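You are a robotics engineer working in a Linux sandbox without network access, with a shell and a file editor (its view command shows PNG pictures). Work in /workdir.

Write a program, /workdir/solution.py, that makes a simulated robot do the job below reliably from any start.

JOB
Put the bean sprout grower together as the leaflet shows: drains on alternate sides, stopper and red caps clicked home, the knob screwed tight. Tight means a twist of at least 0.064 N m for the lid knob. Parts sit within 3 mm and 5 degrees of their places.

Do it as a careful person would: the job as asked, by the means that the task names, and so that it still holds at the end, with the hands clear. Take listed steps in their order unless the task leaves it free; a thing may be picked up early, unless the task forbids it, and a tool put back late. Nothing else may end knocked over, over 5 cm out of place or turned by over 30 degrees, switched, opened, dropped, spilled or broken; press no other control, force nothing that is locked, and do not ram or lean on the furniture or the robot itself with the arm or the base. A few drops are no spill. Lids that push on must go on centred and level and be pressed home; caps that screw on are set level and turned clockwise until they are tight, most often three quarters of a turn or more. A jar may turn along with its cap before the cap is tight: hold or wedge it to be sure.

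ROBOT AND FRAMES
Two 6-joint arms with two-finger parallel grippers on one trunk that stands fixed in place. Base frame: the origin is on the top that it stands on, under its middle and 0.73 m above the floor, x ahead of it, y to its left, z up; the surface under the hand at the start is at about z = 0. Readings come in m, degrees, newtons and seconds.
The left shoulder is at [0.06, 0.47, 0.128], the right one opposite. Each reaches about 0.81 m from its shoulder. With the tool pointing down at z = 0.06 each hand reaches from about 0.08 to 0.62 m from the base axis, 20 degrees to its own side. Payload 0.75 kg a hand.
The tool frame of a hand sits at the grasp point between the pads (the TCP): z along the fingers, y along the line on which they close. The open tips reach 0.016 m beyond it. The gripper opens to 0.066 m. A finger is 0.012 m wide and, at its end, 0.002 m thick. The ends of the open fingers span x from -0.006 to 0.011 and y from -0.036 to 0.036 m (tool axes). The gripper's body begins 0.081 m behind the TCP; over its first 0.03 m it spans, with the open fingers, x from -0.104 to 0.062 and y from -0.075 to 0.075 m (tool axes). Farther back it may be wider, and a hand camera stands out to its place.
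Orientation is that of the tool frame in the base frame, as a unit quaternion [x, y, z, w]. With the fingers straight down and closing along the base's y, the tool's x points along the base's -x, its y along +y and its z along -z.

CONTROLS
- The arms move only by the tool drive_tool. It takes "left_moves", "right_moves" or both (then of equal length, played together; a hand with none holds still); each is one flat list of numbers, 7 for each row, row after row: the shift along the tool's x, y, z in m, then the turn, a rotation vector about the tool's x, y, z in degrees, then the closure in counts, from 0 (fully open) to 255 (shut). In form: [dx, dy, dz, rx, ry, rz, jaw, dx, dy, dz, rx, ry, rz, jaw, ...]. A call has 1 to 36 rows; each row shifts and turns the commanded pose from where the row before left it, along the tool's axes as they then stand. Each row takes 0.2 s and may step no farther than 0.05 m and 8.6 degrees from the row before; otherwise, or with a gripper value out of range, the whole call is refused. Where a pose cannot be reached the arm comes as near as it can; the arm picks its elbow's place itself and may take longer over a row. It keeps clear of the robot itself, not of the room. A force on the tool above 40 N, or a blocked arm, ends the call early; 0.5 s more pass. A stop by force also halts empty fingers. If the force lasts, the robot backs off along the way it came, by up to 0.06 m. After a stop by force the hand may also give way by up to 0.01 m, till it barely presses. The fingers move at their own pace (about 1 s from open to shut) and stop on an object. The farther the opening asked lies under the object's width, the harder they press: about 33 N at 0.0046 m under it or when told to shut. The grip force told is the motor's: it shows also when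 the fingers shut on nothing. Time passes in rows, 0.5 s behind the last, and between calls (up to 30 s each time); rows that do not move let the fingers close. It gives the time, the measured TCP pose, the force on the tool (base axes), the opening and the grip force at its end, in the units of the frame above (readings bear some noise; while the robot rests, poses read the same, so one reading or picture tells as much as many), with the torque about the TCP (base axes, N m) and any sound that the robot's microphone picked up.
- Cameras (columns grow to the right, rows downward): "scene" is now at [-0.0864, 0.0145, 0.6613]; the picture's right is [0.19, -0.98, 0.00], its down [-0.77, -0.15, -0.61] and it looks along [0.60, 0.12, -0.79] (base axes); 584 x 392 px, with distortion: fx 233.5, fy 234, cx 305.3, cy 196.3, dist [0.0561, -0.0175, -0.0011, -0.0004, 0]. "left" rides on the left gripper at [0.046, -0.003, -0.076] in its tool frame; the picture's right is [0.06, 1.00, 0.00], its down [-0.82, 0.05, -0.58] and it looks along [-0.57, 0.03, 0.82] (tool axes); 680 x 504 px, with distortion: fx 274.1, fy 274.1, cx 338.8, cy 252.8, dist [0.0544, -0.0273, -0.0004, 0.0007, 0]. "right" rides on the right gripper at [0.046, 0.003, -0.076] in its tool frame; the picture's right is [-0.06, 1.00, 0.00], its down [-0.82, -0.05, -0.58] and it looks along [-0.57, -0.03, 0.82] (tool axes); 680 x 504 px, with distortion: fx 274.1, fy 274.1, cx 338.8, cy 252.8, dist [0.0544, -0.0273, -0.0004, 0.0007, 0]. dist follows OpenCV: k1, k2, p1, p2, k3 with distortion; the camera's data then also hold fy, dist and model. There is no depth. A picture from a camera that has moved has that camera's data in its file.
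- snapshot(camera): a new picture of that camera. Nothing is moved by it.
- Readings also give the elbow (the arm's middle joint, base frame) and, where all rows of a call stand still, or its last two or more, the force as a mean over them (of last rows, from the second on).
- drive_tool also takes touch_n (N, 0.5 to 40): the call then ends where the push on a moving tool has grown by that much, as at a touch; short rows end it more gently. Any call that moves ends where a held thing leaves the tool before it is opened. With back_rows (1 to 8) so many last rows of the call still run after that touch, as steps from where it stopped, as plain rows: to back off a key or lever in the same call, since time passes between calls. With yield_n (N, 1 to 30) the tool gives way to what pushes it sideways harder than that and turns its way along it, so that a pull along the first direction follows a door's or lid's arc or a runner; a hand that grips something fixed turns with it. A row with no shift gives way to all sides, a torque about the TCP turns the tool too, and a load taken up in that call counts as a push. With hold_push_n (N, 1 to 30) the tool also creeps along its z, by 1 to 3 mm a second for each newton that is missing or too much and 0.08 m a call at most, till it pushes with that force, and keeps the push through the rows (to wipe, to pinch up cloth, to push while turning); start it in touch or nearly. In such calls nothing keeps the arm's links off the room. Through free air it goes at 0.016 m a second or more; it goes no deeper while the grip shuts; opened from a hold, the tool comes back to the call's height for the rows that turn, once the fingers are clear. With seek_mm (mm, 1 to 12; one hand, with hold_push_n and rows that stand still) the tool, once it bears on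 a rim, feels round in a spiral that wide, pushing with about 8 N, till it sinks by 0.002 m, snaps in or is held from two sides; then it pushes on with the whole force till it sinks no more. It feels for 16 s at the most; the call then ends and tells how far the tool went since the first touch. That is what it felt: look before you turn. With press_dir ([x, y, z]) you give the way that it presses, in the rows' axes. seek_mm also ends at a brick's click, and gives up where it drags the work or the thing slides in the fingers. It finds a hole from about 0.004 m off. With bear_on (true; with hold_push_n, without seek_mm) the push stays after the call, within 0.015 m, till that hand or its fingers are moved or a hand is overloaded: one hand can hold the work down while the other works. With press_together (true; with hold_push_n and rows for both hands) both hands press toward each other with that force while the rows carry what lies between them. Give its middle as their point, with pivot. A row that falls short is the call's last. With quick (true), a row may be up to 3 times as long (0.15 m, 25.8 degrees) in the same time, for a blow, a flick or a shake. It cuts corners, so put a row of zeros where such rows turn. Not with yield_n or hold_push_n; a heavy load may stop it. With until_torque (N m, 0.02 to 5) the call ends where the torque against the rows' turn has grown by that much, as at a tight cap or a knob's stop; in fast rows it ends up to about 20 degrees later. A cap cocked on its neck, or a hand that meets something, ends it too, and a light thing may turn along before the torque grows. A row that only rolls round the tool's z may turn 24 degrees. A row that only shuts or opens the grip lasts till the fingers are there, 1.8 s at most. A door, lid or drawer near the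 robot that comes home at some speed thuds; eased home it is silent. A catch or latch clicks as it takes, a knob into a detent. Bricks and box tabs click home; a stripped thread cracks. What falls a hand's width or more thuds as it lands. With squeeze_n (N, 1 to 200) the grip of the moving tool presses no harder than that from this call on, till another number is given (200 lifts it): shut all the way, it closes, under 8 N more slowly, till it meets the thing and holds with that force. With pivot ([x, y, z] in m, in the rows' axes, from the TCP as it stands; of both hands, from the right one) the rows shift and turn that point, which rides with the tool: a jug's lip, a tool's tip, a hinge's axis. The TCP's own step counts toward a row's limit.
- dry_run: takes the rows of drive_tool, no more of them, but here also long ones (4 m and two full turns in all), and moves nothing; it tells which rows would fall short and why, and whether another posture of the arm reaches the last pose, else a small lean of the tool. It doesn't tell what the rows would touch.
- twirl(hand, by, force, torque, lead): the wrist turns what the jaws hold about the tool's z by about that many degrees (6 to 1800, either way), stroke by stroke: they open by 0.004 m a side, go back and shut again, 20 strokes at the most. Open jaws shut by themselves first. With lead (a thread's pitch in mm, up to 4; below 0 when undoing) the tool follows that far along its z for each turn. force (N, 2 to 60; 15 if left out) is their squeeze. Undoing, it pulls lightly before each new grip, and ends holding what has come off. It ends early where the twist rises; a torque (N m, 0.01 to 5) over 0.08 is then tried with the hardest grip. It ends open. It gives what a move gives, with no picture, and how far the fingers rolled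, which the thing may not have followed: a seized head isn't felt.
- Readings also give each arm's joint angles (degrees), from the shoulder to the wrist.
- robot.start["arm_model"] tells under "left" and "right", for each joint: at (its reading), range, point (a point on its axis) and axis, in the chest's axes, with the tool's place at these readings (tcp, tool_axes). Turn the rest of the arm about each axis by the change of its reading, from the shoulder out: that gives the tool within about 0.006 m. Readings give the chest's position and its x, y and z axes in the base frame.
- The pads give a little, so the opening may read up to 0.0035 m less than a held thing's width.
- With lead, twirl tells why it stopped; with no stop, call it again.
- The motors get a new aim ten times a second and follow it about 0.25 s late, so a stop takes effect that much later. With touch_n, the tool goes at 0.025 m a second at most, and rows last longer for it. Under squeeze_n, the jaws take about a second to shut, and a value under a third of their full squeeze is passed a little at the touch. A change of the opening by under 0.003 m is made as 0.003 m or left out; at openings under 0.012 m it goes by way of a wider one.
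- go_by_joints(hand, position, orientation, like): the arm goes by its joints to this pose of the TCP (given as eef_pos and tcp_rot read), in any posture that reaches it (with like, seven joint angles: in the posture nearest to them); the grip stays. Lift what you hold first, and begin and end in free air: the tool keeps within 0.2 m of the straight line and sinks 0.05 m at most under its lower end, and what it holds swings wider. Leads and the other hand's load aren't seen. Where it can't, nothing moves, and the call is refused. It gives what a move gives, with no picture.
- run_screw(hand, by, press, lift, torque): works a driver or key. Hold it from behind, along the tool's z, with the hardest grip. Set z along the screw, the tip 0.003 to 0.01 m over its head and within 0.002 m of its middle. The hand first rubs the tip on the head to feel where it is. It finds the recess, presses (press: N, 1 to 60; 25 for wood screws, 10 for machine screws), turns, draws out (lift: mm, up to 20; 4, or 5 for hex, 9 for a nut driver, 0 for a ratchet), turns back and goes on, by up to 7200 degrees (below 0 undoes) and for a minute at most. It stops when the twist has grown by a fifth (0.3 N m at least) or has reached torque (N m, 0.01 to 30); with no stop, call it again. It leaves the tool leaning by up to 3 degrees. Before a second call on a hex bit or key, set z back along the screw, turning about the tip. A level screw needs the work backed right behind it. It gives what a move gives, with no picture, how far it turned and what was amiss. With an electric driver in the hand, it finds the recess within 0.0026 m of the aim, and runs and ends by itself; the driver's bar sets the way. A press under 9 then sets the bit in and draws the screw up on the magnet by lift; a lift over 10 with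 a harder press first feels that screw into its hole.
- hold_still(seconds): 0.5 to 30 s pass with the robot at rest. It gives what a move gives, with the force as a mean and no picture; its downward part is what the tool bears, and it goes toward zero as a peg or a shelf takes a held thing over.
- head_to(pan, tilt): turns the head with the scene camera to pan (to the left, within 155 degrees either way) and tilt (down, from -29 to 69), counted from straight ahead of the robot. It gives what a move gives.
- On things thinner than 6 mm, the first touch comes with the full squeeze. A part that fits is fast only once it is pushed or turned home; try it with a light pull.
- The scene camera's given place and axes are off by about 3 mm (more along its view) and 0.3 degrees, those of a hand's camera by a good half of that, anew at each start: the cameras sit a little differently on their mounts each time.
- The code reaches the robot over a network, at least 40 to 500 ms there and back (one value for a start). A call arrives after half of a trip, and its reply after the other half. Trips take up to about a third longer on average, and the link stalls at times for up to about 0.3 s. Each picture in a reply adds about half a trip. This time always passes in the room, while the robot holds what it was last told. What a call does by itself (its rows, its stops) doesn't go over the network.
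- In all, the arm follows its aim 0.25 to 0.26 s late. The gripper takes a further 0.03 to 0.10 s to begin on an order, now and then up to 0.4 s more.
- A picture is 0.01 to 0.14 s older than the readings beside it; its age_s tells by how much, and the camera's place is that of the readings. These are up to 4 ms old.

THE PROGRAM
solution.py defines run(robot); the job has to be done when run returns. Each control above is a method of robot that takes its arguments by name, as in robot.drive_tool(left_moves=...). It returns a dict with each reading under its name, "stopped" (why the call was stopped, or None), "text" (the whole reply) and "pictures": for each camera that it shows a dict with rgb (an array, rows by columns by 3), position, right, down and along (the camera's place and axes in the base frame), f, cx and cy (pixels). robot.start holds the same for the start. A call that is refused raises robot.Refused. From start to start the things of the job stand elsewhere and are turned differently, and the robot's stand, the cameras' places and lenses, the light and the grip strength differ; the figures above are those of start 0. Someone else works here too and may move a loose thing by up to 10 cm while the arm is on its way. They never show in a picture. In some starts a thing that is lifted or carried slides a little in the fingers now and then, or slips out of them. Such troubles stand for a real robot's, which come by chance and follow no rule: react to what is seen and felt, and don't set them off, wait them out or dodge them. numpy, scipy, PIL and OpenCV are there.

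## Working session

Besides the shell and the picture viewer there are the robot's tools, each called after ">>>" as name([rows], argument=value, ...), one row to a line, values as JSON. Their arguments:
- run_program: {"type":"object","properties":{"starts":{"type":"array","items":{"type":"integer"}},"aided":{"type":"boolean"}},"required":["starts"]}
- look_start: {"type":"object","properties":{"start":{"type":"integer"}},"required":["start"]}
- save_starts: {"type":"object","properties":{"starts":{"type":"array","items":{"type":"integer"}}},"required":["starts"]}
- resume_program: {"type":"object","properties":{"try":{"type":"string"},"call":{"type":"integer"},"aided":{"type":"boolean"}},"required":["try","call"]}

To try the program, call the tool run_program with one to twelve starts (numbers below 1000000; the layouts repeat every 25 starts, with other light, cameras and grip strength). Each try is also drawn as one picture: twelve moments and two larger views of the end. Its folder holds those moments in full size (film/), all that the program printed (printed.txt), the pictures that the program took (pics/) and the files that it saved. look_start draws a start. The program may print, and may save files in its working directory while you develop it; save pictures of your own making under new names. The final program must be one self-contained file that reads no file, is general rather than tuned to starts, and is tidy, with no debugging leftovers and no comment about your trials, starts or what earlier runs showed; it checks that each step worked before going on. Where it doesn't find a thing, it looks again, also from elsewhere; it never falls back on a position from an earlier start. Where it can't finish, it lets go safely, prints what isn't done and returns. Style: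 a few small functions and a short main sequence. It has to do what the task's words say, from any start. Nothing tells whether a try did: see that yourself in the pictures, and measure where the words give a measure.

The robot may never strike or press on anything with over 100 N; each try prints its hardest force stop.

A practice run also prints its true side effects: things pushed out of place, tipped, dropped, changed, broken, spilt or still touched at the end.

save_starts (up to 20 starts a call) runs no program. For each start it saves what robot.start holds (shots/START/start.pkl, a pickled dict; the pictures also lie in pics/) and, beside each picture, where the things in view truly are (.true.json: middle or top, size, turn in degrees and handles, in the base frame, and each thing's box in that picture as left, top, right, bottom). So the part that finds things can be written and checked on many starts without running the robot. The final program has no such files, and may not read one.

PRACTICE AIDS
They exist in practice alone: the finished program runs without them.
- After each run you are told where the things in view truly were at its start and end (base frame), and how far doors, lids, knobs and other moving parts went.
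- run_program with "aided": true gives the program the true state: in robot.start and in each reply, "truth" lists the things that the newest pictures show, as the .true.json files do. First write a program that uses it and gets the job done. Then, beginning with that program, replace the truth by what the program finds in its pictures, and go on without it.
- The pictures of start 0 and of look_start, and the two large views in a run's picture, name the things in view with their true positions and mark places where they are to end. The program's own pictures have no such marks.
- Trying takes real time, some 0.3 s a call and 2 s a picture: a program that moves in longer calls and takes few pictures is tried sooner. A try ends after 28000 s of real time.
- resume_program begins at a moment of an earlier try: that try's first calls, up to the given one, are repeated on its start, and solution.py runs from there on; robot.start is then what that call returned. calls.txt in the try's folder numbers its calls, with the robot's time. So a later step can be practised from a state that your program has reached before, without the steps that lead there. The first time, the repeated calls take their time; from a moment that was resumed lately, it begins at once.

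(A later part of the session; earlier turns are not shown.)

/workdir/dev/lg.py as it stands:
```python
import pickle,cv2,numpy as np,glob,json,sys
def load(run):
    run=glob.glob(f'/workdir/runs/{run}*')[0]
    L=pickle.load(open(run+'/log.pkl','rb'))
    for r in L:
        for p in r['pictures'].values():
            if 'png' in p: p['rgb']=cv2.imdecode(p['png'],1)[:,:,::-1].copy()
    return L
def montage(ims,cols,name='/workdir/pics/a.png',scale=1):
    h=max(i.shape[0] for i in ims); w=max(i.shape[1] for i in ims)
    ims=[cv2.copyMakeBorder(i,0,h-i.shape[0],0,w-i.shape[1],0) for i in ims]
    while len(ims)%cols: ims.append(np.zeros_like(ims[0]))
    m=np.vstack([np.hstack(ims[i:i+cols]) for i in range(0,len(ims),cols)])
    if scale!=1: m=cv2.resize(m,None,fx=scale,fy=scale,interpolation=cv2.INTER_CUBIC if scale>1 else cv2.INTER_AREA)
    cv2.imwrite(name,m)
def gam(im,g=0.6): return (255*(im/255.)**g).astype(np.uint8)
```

View /workdir/pics/a.png

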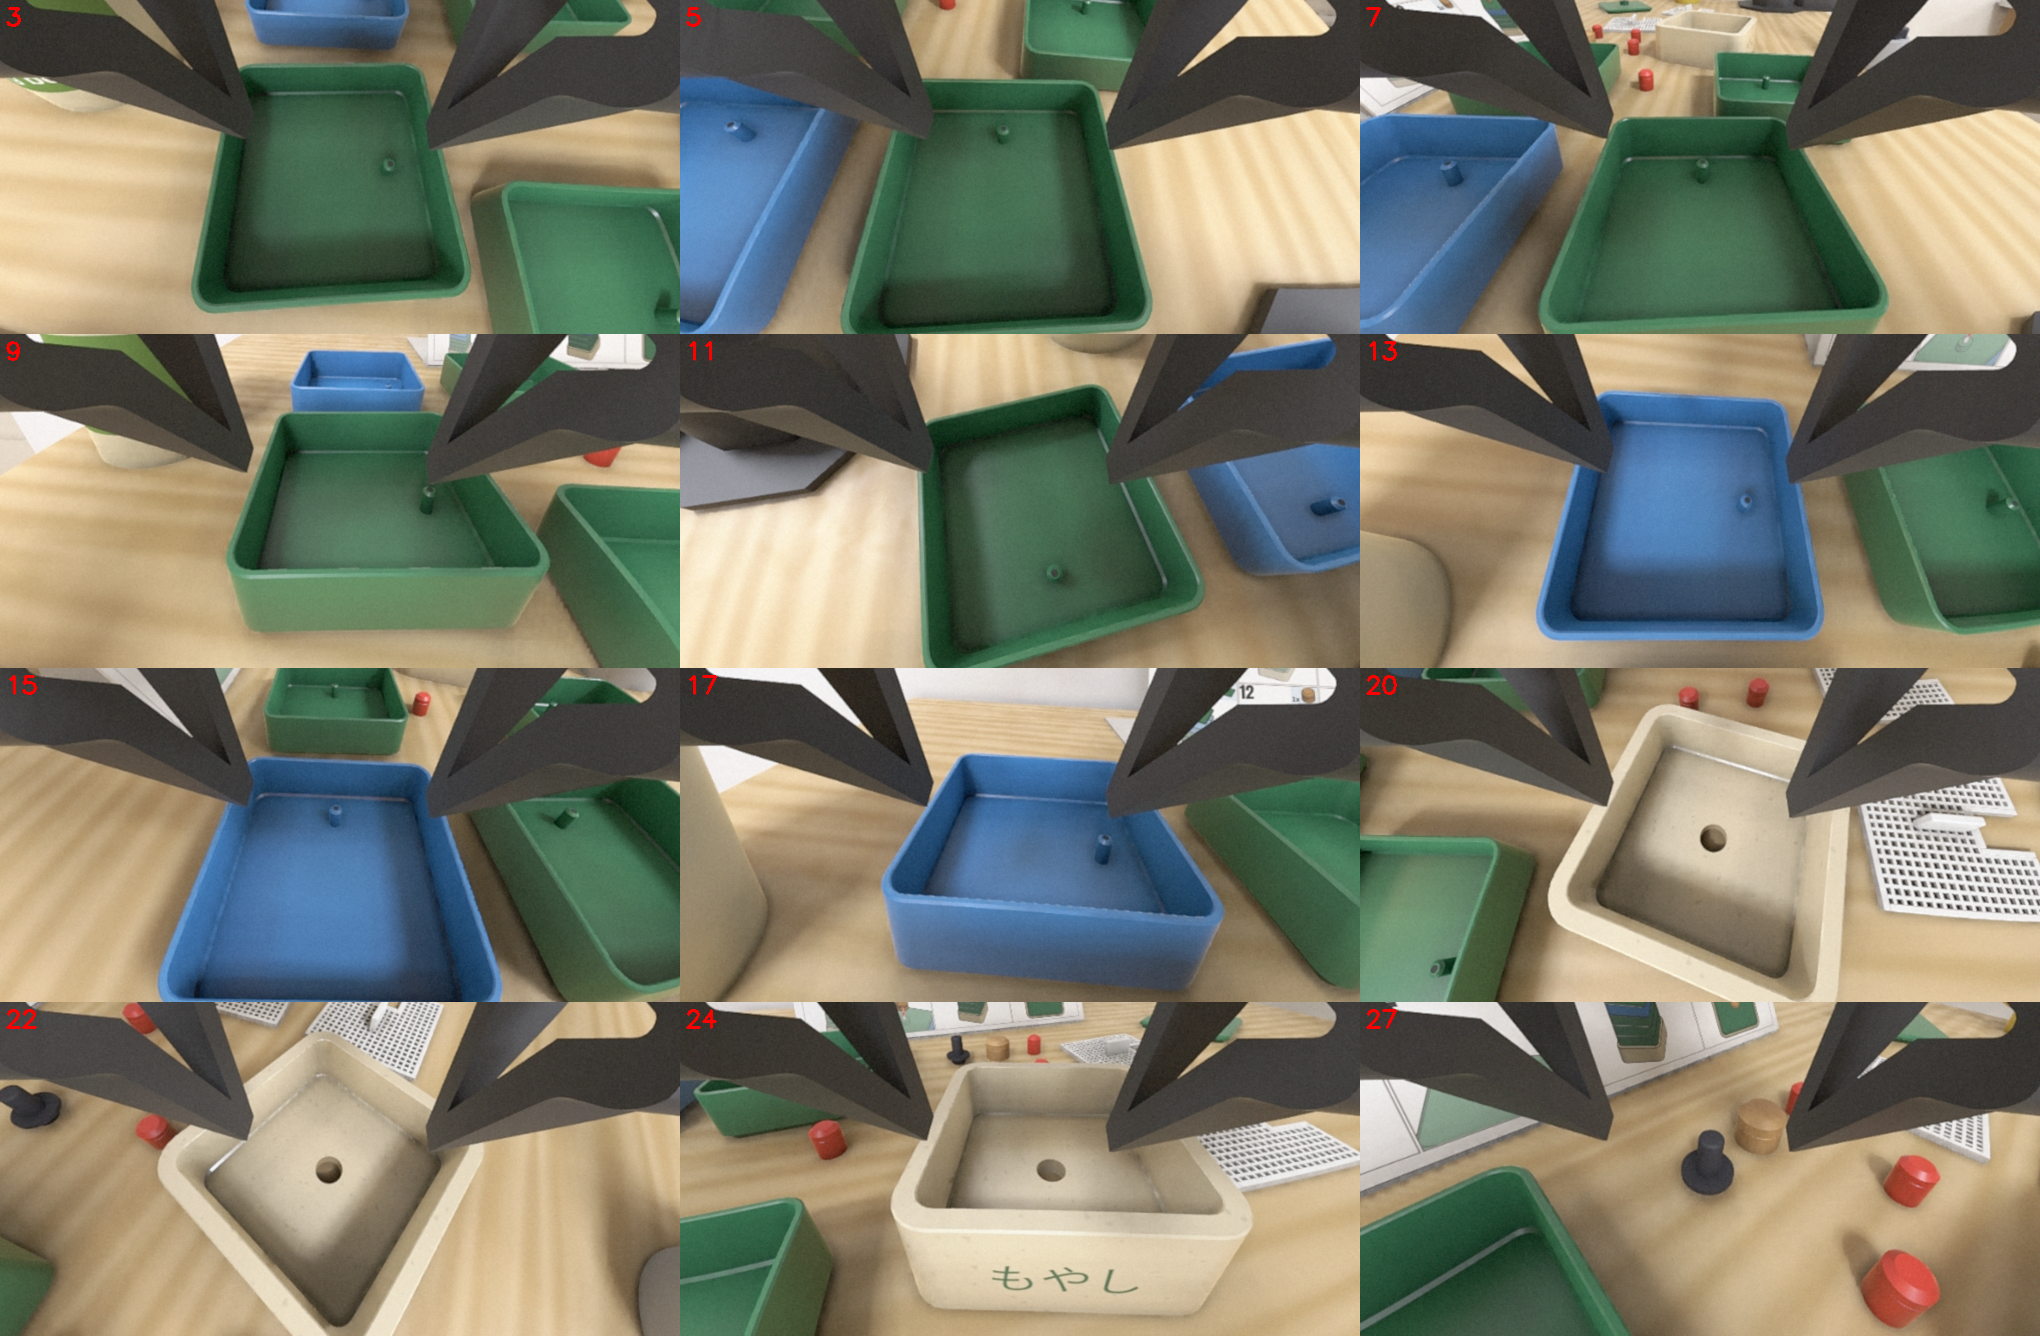

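View /workdir/pics/b.png

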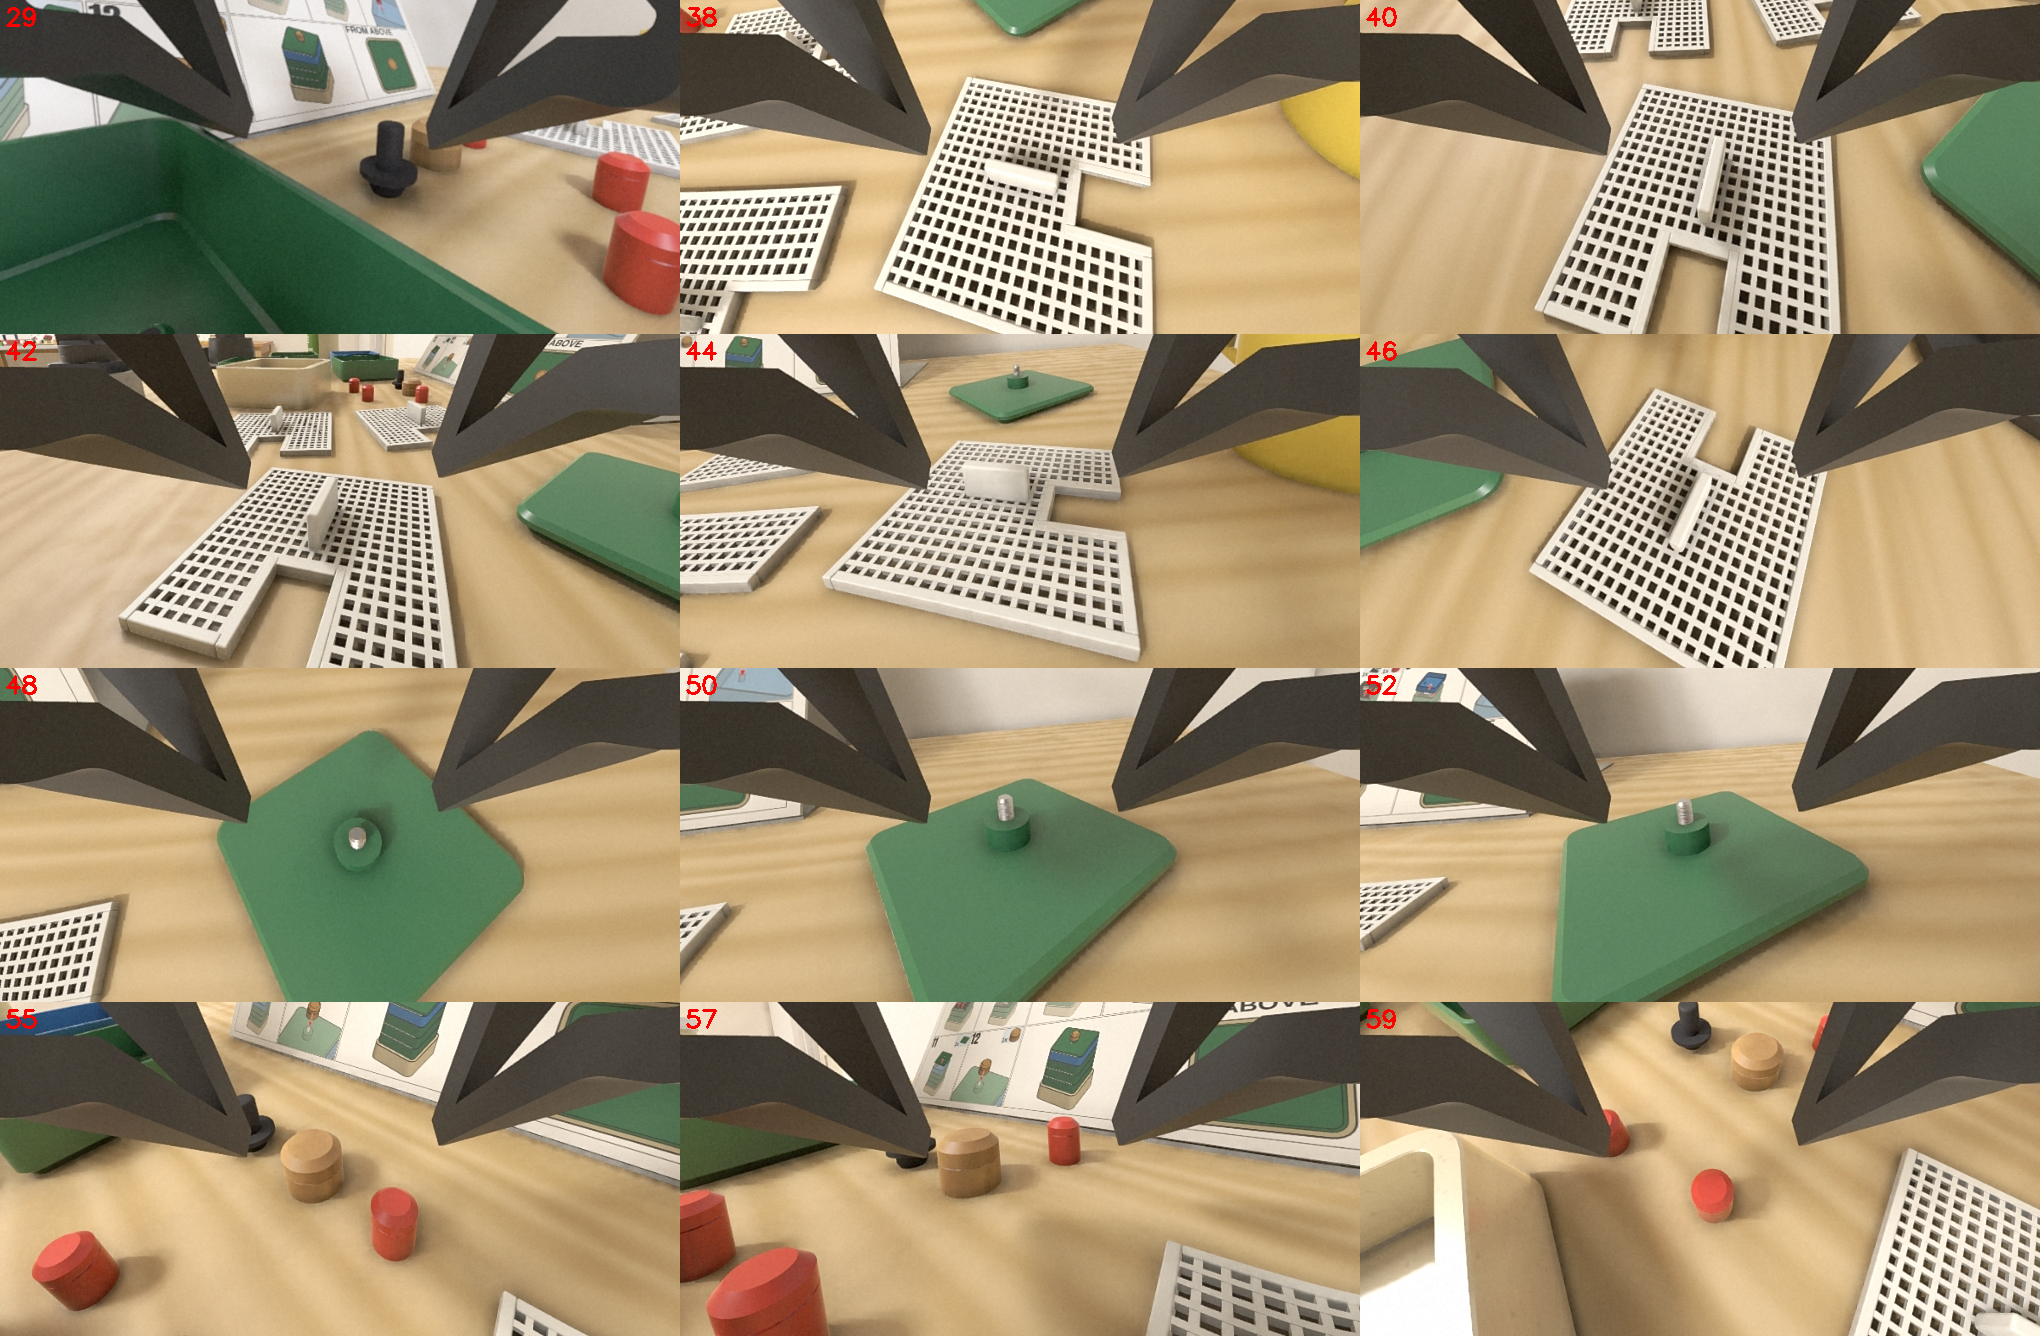

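```bash
cd /workdir/dev; python3 -c "
from lg import *
L=load('005')
def im(i): return cv2.rotate(list(L[i]['pictures'].values())[0]['rgb'][:,:,::-1],cv2.ROTATE_180)
montage([gam(im(i)[60:,140:560],0.7) for i in (34,62,64,66)],2,'/workdir/pics/c.png',2)
"
```

```text
(no output)
```

View /workdir/pics/c.png

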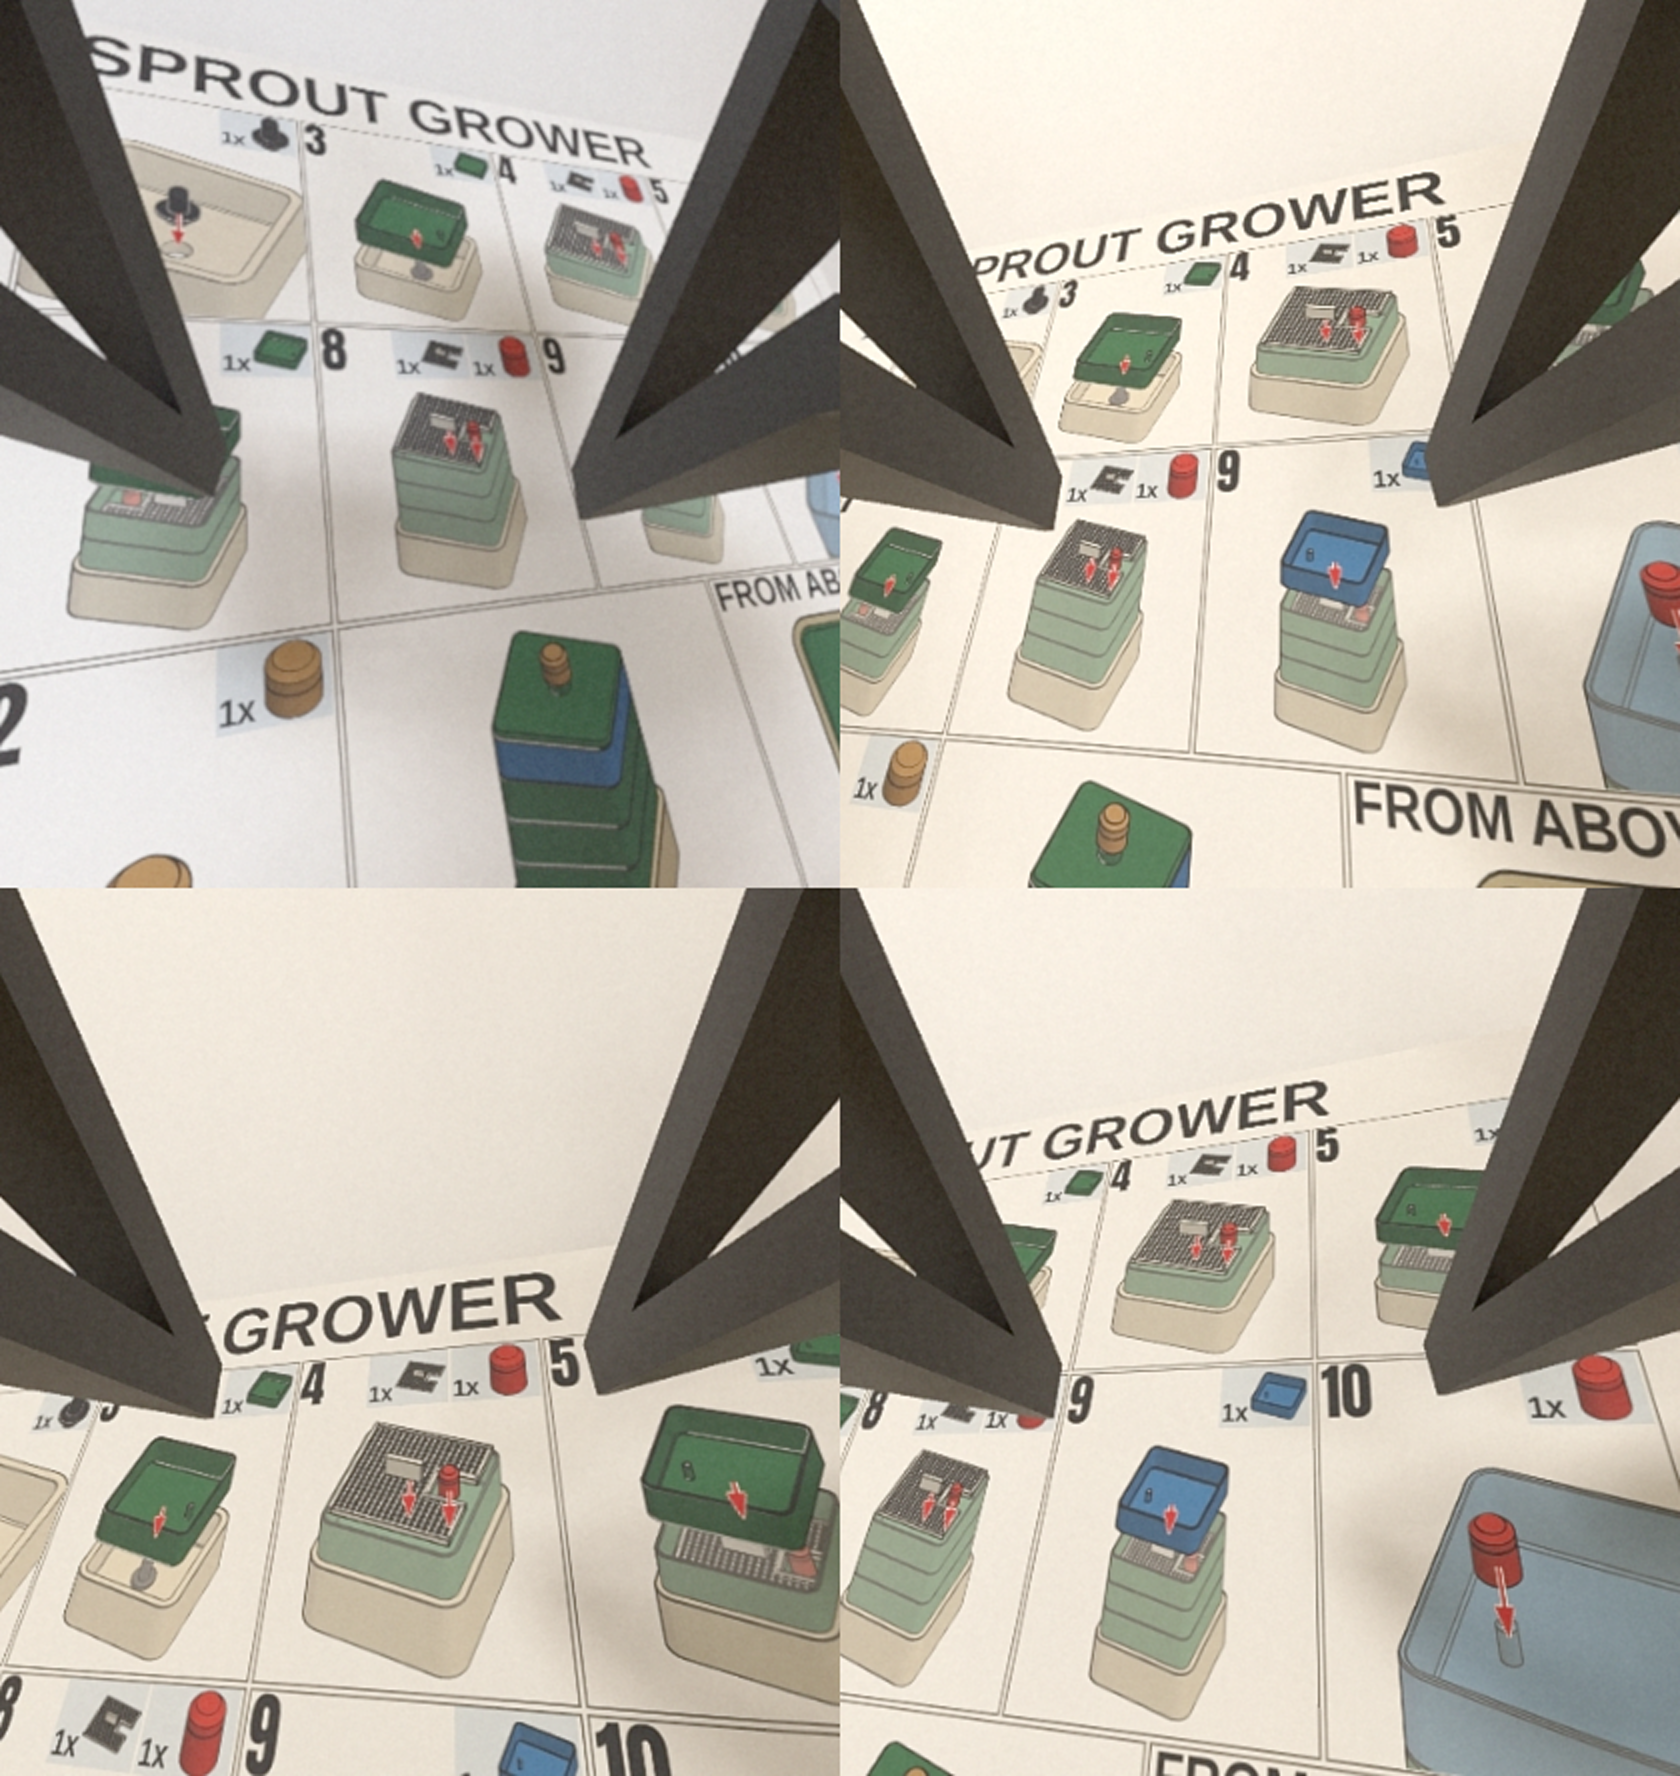

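```bash
cd /workdir
cd dev; python3 -c "
from lg import *
L=load('005')
for i in (3,20): print(L[i]['truth'][:3]); print({k:v for k,v in L[i]['pictures']['left'].items() if k not in('rgb','png')})
print(json.load(open('../shots/4/pics/000_left.true.json'))['things'][:2])
for k in range(0,25,4):
    s=pickle.load(open(f'../shots/{k}/start.pkl','rb'))
    from scipy.spatial.transform import Rotation as Rot
    for side in ('left','right'):
        p=s['pictures'][side]; R=Rot.from_quat(s[side+'_tcp_rot']).as_matrix()
        print(k,side,np.round(R.T@(p['position']-s[side+'_eef_pos']),4),np.round(R.T@p['right'],3),np.round(R.T@p['along'],3),p['f'],p['fy'],p['cx'],p['cy'],p['dist'],p['rgb'].shape)
    p=s['pictures']['scene'];print(p['f'],p['fy'],p['cx'],p['cy'],p['dist'],p['rgb'].shape)
"; ls ../runs/005_start4/pics | head -5
```

```text
[{'name': 'drip basin', 'centre': [0.257, 0.0, 0.028], 'size': [0.136, 0.136, 0.055], 'yaw': -108.0, 'tilt': 0, 'foot_top_z': [0.0, 0.055]}, {'name': 'sprouting tray', 'centre': [0.187, 0.179, 0.022], 'size': [0.124, 0.124, 0.044], 'yaw': -90.0, 'tilt': 0, 'foot_top_z': [0.0, 0.044]}, {'name': 'seed mesh', 'centre': [0.27, -0.165, 0.012], 'size': [0.112, 0.112, 0.024], 'yaw': -94.0, 'tilt': 0, 'foot_top_z': [0.0, 0.024]}]
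{'position': array([0.2128, 0.327 , 0.1865]), 'right': array([-0.056 ,  0.9984, -0.0033]), 'down': array([0.8189, 0.0479, 0.5719]), 'along': array([ 0.5712,  0.0293, -0.8203]), 'f': 274.1, 'cx': 338.8, 'cy': 252.8, 'fy': 274.1, 'dist': array([ 0.0544, -0.0273, -0.0004,  0.0007,  0.    ]), 'model': 'radial', 'age_s': 0.046}
[{'name': 'drip basin', 'centre': [0.257, 0.0, 0.028], 'size': [0.136, 0.136, 0.055], 'yaw': -108.0, 'tilt': 0, 'foot_top_z': [0.0, 0.055]}, {'name': 'sprouting tray', 'centre': [0.187, 0.179, 0.022], 'size': [0.124, 0.124, 0.044], 'yaw': -90.0, 'tilt': 0, 'foot_top_z': [0.0, 0.044]}, {'name': 'seed mesh', 'centre': [0.27, -0.165, 0.012], 'size': [0.112, 0.112, 0.024], 'yaw': -94.0, 'tilt': 0, 'foot_top_z': [0.0, 0.024]}]
{'position': array([ 0.2083, -0.0011,  0.1934]), 'right': array([-0.0524,  0.9986,  0.0013]), 'down': array([0.8147, 0.042 , 0.5782]), 'along': array([ 0.5775,  0.0313, -0.8158]), 'f': 274.1, 'cx': 338.8, 'cy': 252.8, 'fy': 274.1, 'dist': array([ 0.0544, -0.0273, -0.0004,  0.0007,  0.    ]), 'model': 'radial', 'age_s': 0.033}
[{'name': 'drip basin', 'centre': [0.257, 0.0, 0.028], 'size': [0.136, 0.136, 0.055], 'yaw': -108.0, 'tilt': 0, 'foot_top_z': [0.0, 0.055], 'box': [85, -21, 263, 163]}, {'name': 'sprouting tray', 'centre': [0.187, 0.179, 0.022], 'size': [0.124, 0.124, 0.044], 'yaw': -90.0, 'tilt': 0, 'foot_top_z': [0.0, 0.044], 'box': [283, -22, 428, 70]}]
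0 left [ 0.0457 -0.0033 -0.0765] [ 0.062  0.998 -0.   ] [-0.574  0.036  0.818] 274.1 274.1 338.8 252.8 [ 0.0544 -0.0273 -0.0004  0.0007  0.    ] (504, 680, 3)
0 right [ 0.0462  0.0029 -0.0755] [-0.06   0.998  0.   ] [-0.574 -0.035  0.818] 274.1 274.1 338.8 252.8 [ 0.0544 -0.0273 -0.0004  0.0007  0.    ] (504, 680, 3)
233.5 234.0 305.3 196.3 [ 0.0561 -0.0175 -0.0011 -0.0004  0.    ] (392, 584, 3)
4 left [ 0.0458 -0.0023 -0.0764] [0.06  0.998 0.001] [-0.574  0.034  0.818] 274.1 274.1 338.8 252.8 [ 0.0544 -0.0273 -0.0004  0.0007  0.    ] (504, 680, 3)
4 right [ 0.0462  0.0033 -0.0756] [-0.059  0.998  0.002] [-0.573 -0.035  0.819] 274.1 274.1 338.8 252.8 [ 0.0544 -0.0273 -0.0004  0.0007  0.    ] (504, 680, 3)
249.4 249.9 305.3 196.3 [ 0.0561 -0.0175 -0.0011 -0.0004  0.    ] (392, 584, 3)
8 left [ 0.0458 -0.0032 -0.0763] [0.059 0.998 0.   ] [-0.573  0.034  0.819] 274.1 274.1 338.8 252.8 [ 0.0544 -0.0273 -0.0004  0.0007  0.    ] (504, 680, 3)
8 right [ 0.0462  0.0027 -0.0756] [-0.06   0.998  0.001] [-0.573 -0.035  0.818] 274.1 274.1 338.8 252.8 [ 0.0544 -0.0273 -0.0004  0.0007  0.    ] (504, 680, 3)
262.8 263.3 305.3 196.3 [ 0.0561 -0.0175 -0.0011 -0.0004  0.    ] (392, 584, 3)
12 left [ 0.0458 -0.0026 -0.0766] [ 0.059  0.998 -0.001] [-0.574  0.035  0.818] 274.1 274.1 338.8 252.8 [ 0.0544 -0.0273 -0.0004  0.0007  0.    ] (504, 680, 3)
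12 right [ 0.0465  0.0028 -0.0756] [-0.062  0.998 -0.002] [-0.573 -0.034  0.819] 274.1 274.1 338.8 252.8 [ 0.0544 -0.0273 -0.0004  0.0007  0.    ] (504, 680, 3)
248.0 248.5 305.3 196.3 [ 0.0561 -0.0175 -0.0011 -0.0004  0.    ] (392, 584, 3)
16 left [ 0.0464 -0.0022 -0.0765] [ 0.061  0.998 -0.   ] [-0.575  0.035  0.818] 274.1 274.1 338.8 252.8 [ 0.0544 -0.0273 -0.0004  0.0007  0.    ] (504, 680, 3)
16 right [ 0.0464  0.0028 -0.0758] [-0.06   0.998  0.001] [-0.574 -0.035  0.818] 274.1 274.1 338.8 252.8 [ 0.0544 -0.0273 -0.0004  0.0007  0.    ] (504, 680, 3)
249.9 250.4 305.3 196.3 [ 0.0561 -0.0175 -0.0011 -0.0004  0.    ] (392, 584, 3)
20 left [ 0.047  -0.0024 -0.0763] [ 0.06   0.998 -0.002] [-0.575  0.036  0.818] 274.1 274.1 338.8 252.8 [ 0.0544 -0.0273 -0.0004  0.0007  0.    ] (504, 680, 3)
20 right [ 0.0467  0.0027 -0.0753] [-0.061  0.998 -0.004] [-0.575 -0.032  0.817] 274.1 274.1 338.8 252.8 [ 0.0544 -0.0273 -0.0004  0.0007  0.    ] (504, 680, 3)
246.4 246.8 305.3 196.3 [ 0.0561 -0.0175 -0.0011 -0.0004  0.    ] (392, 584, 3)
24 left [ 0.0459 -0.0031 -0.0767] [ 0.06   0.998 -0.   ] [-0.573  0.035  0.819] 274.1 274.1 338.8 252.8 [ 0.0544 -0.0273 -0.0004  0.0007  0.    ] (504, 680, 3)
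24 right [ 0.0462  0.0026 -0.0757] [-0.06   0.998  0.   ] [-0.574 -0.035  0.818] 274.1 274.1 338.8 252.8 [ 0.0544 -0.0273 -0.0004  0.0007  0.    ] (504, 680, 3)
266.6 267.1 305.3 196.3 [ 0.0561 -0.0175 -0.0011 -0.0004  0.    ] (392, 584, 3)
000_left.json
000_left.png
000_right.json
000_right.png
000_scene.json
```

```bash
cd /workdir/dev; python3 -c "
from lg import *
L=load('005')
def im(i): return cv2.rotate(list(L[i]['pictures'].values())[0]['rgb'][:,:,::-1],cv2.ROTATE_180)
def crop(i,x,y,w=200,h=150,g=0.6): return cv2.resize(gam(im(i)[y:y+h,x:x+w],g),None,fx=3.2,fy=3.2,interpolation=cv2.INTER_CUBIC)
montage([crop(9,370,310),crop(17,370,310),crop(3,300,340),crop(29,320,250,g=0.45),crop(50,240,270),crop(57,240,260),crop(42,230,290),crop(42,480,280),crop(24,300,280)],3,'/workdir/pics/c.png')
# finger silhouettes across starts
for side in ('left','right'):
  out=[]
  for k in range(0,25,2):
    s=pickle.load(open(f'../shots/{k}/start.pkl','rb')); p=s['pictures'][side]; g=p['rgb'].max(2)
    out.append(cv2.resize(np.hstack([p['rgb'][170:230,215:265,::-1],p['rgb'][170:230,420:470,::-1]]),None,fx=3,fy=3,interpolation=cv2.INTER_NEAREST))
  for o in out: o[::30]=(0,0,255); o[:,::30]=(0,0,255)
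  montage(out[:12],6,f'/workdir/pics/f{side}.png')
"
```

```text
(no output)
```

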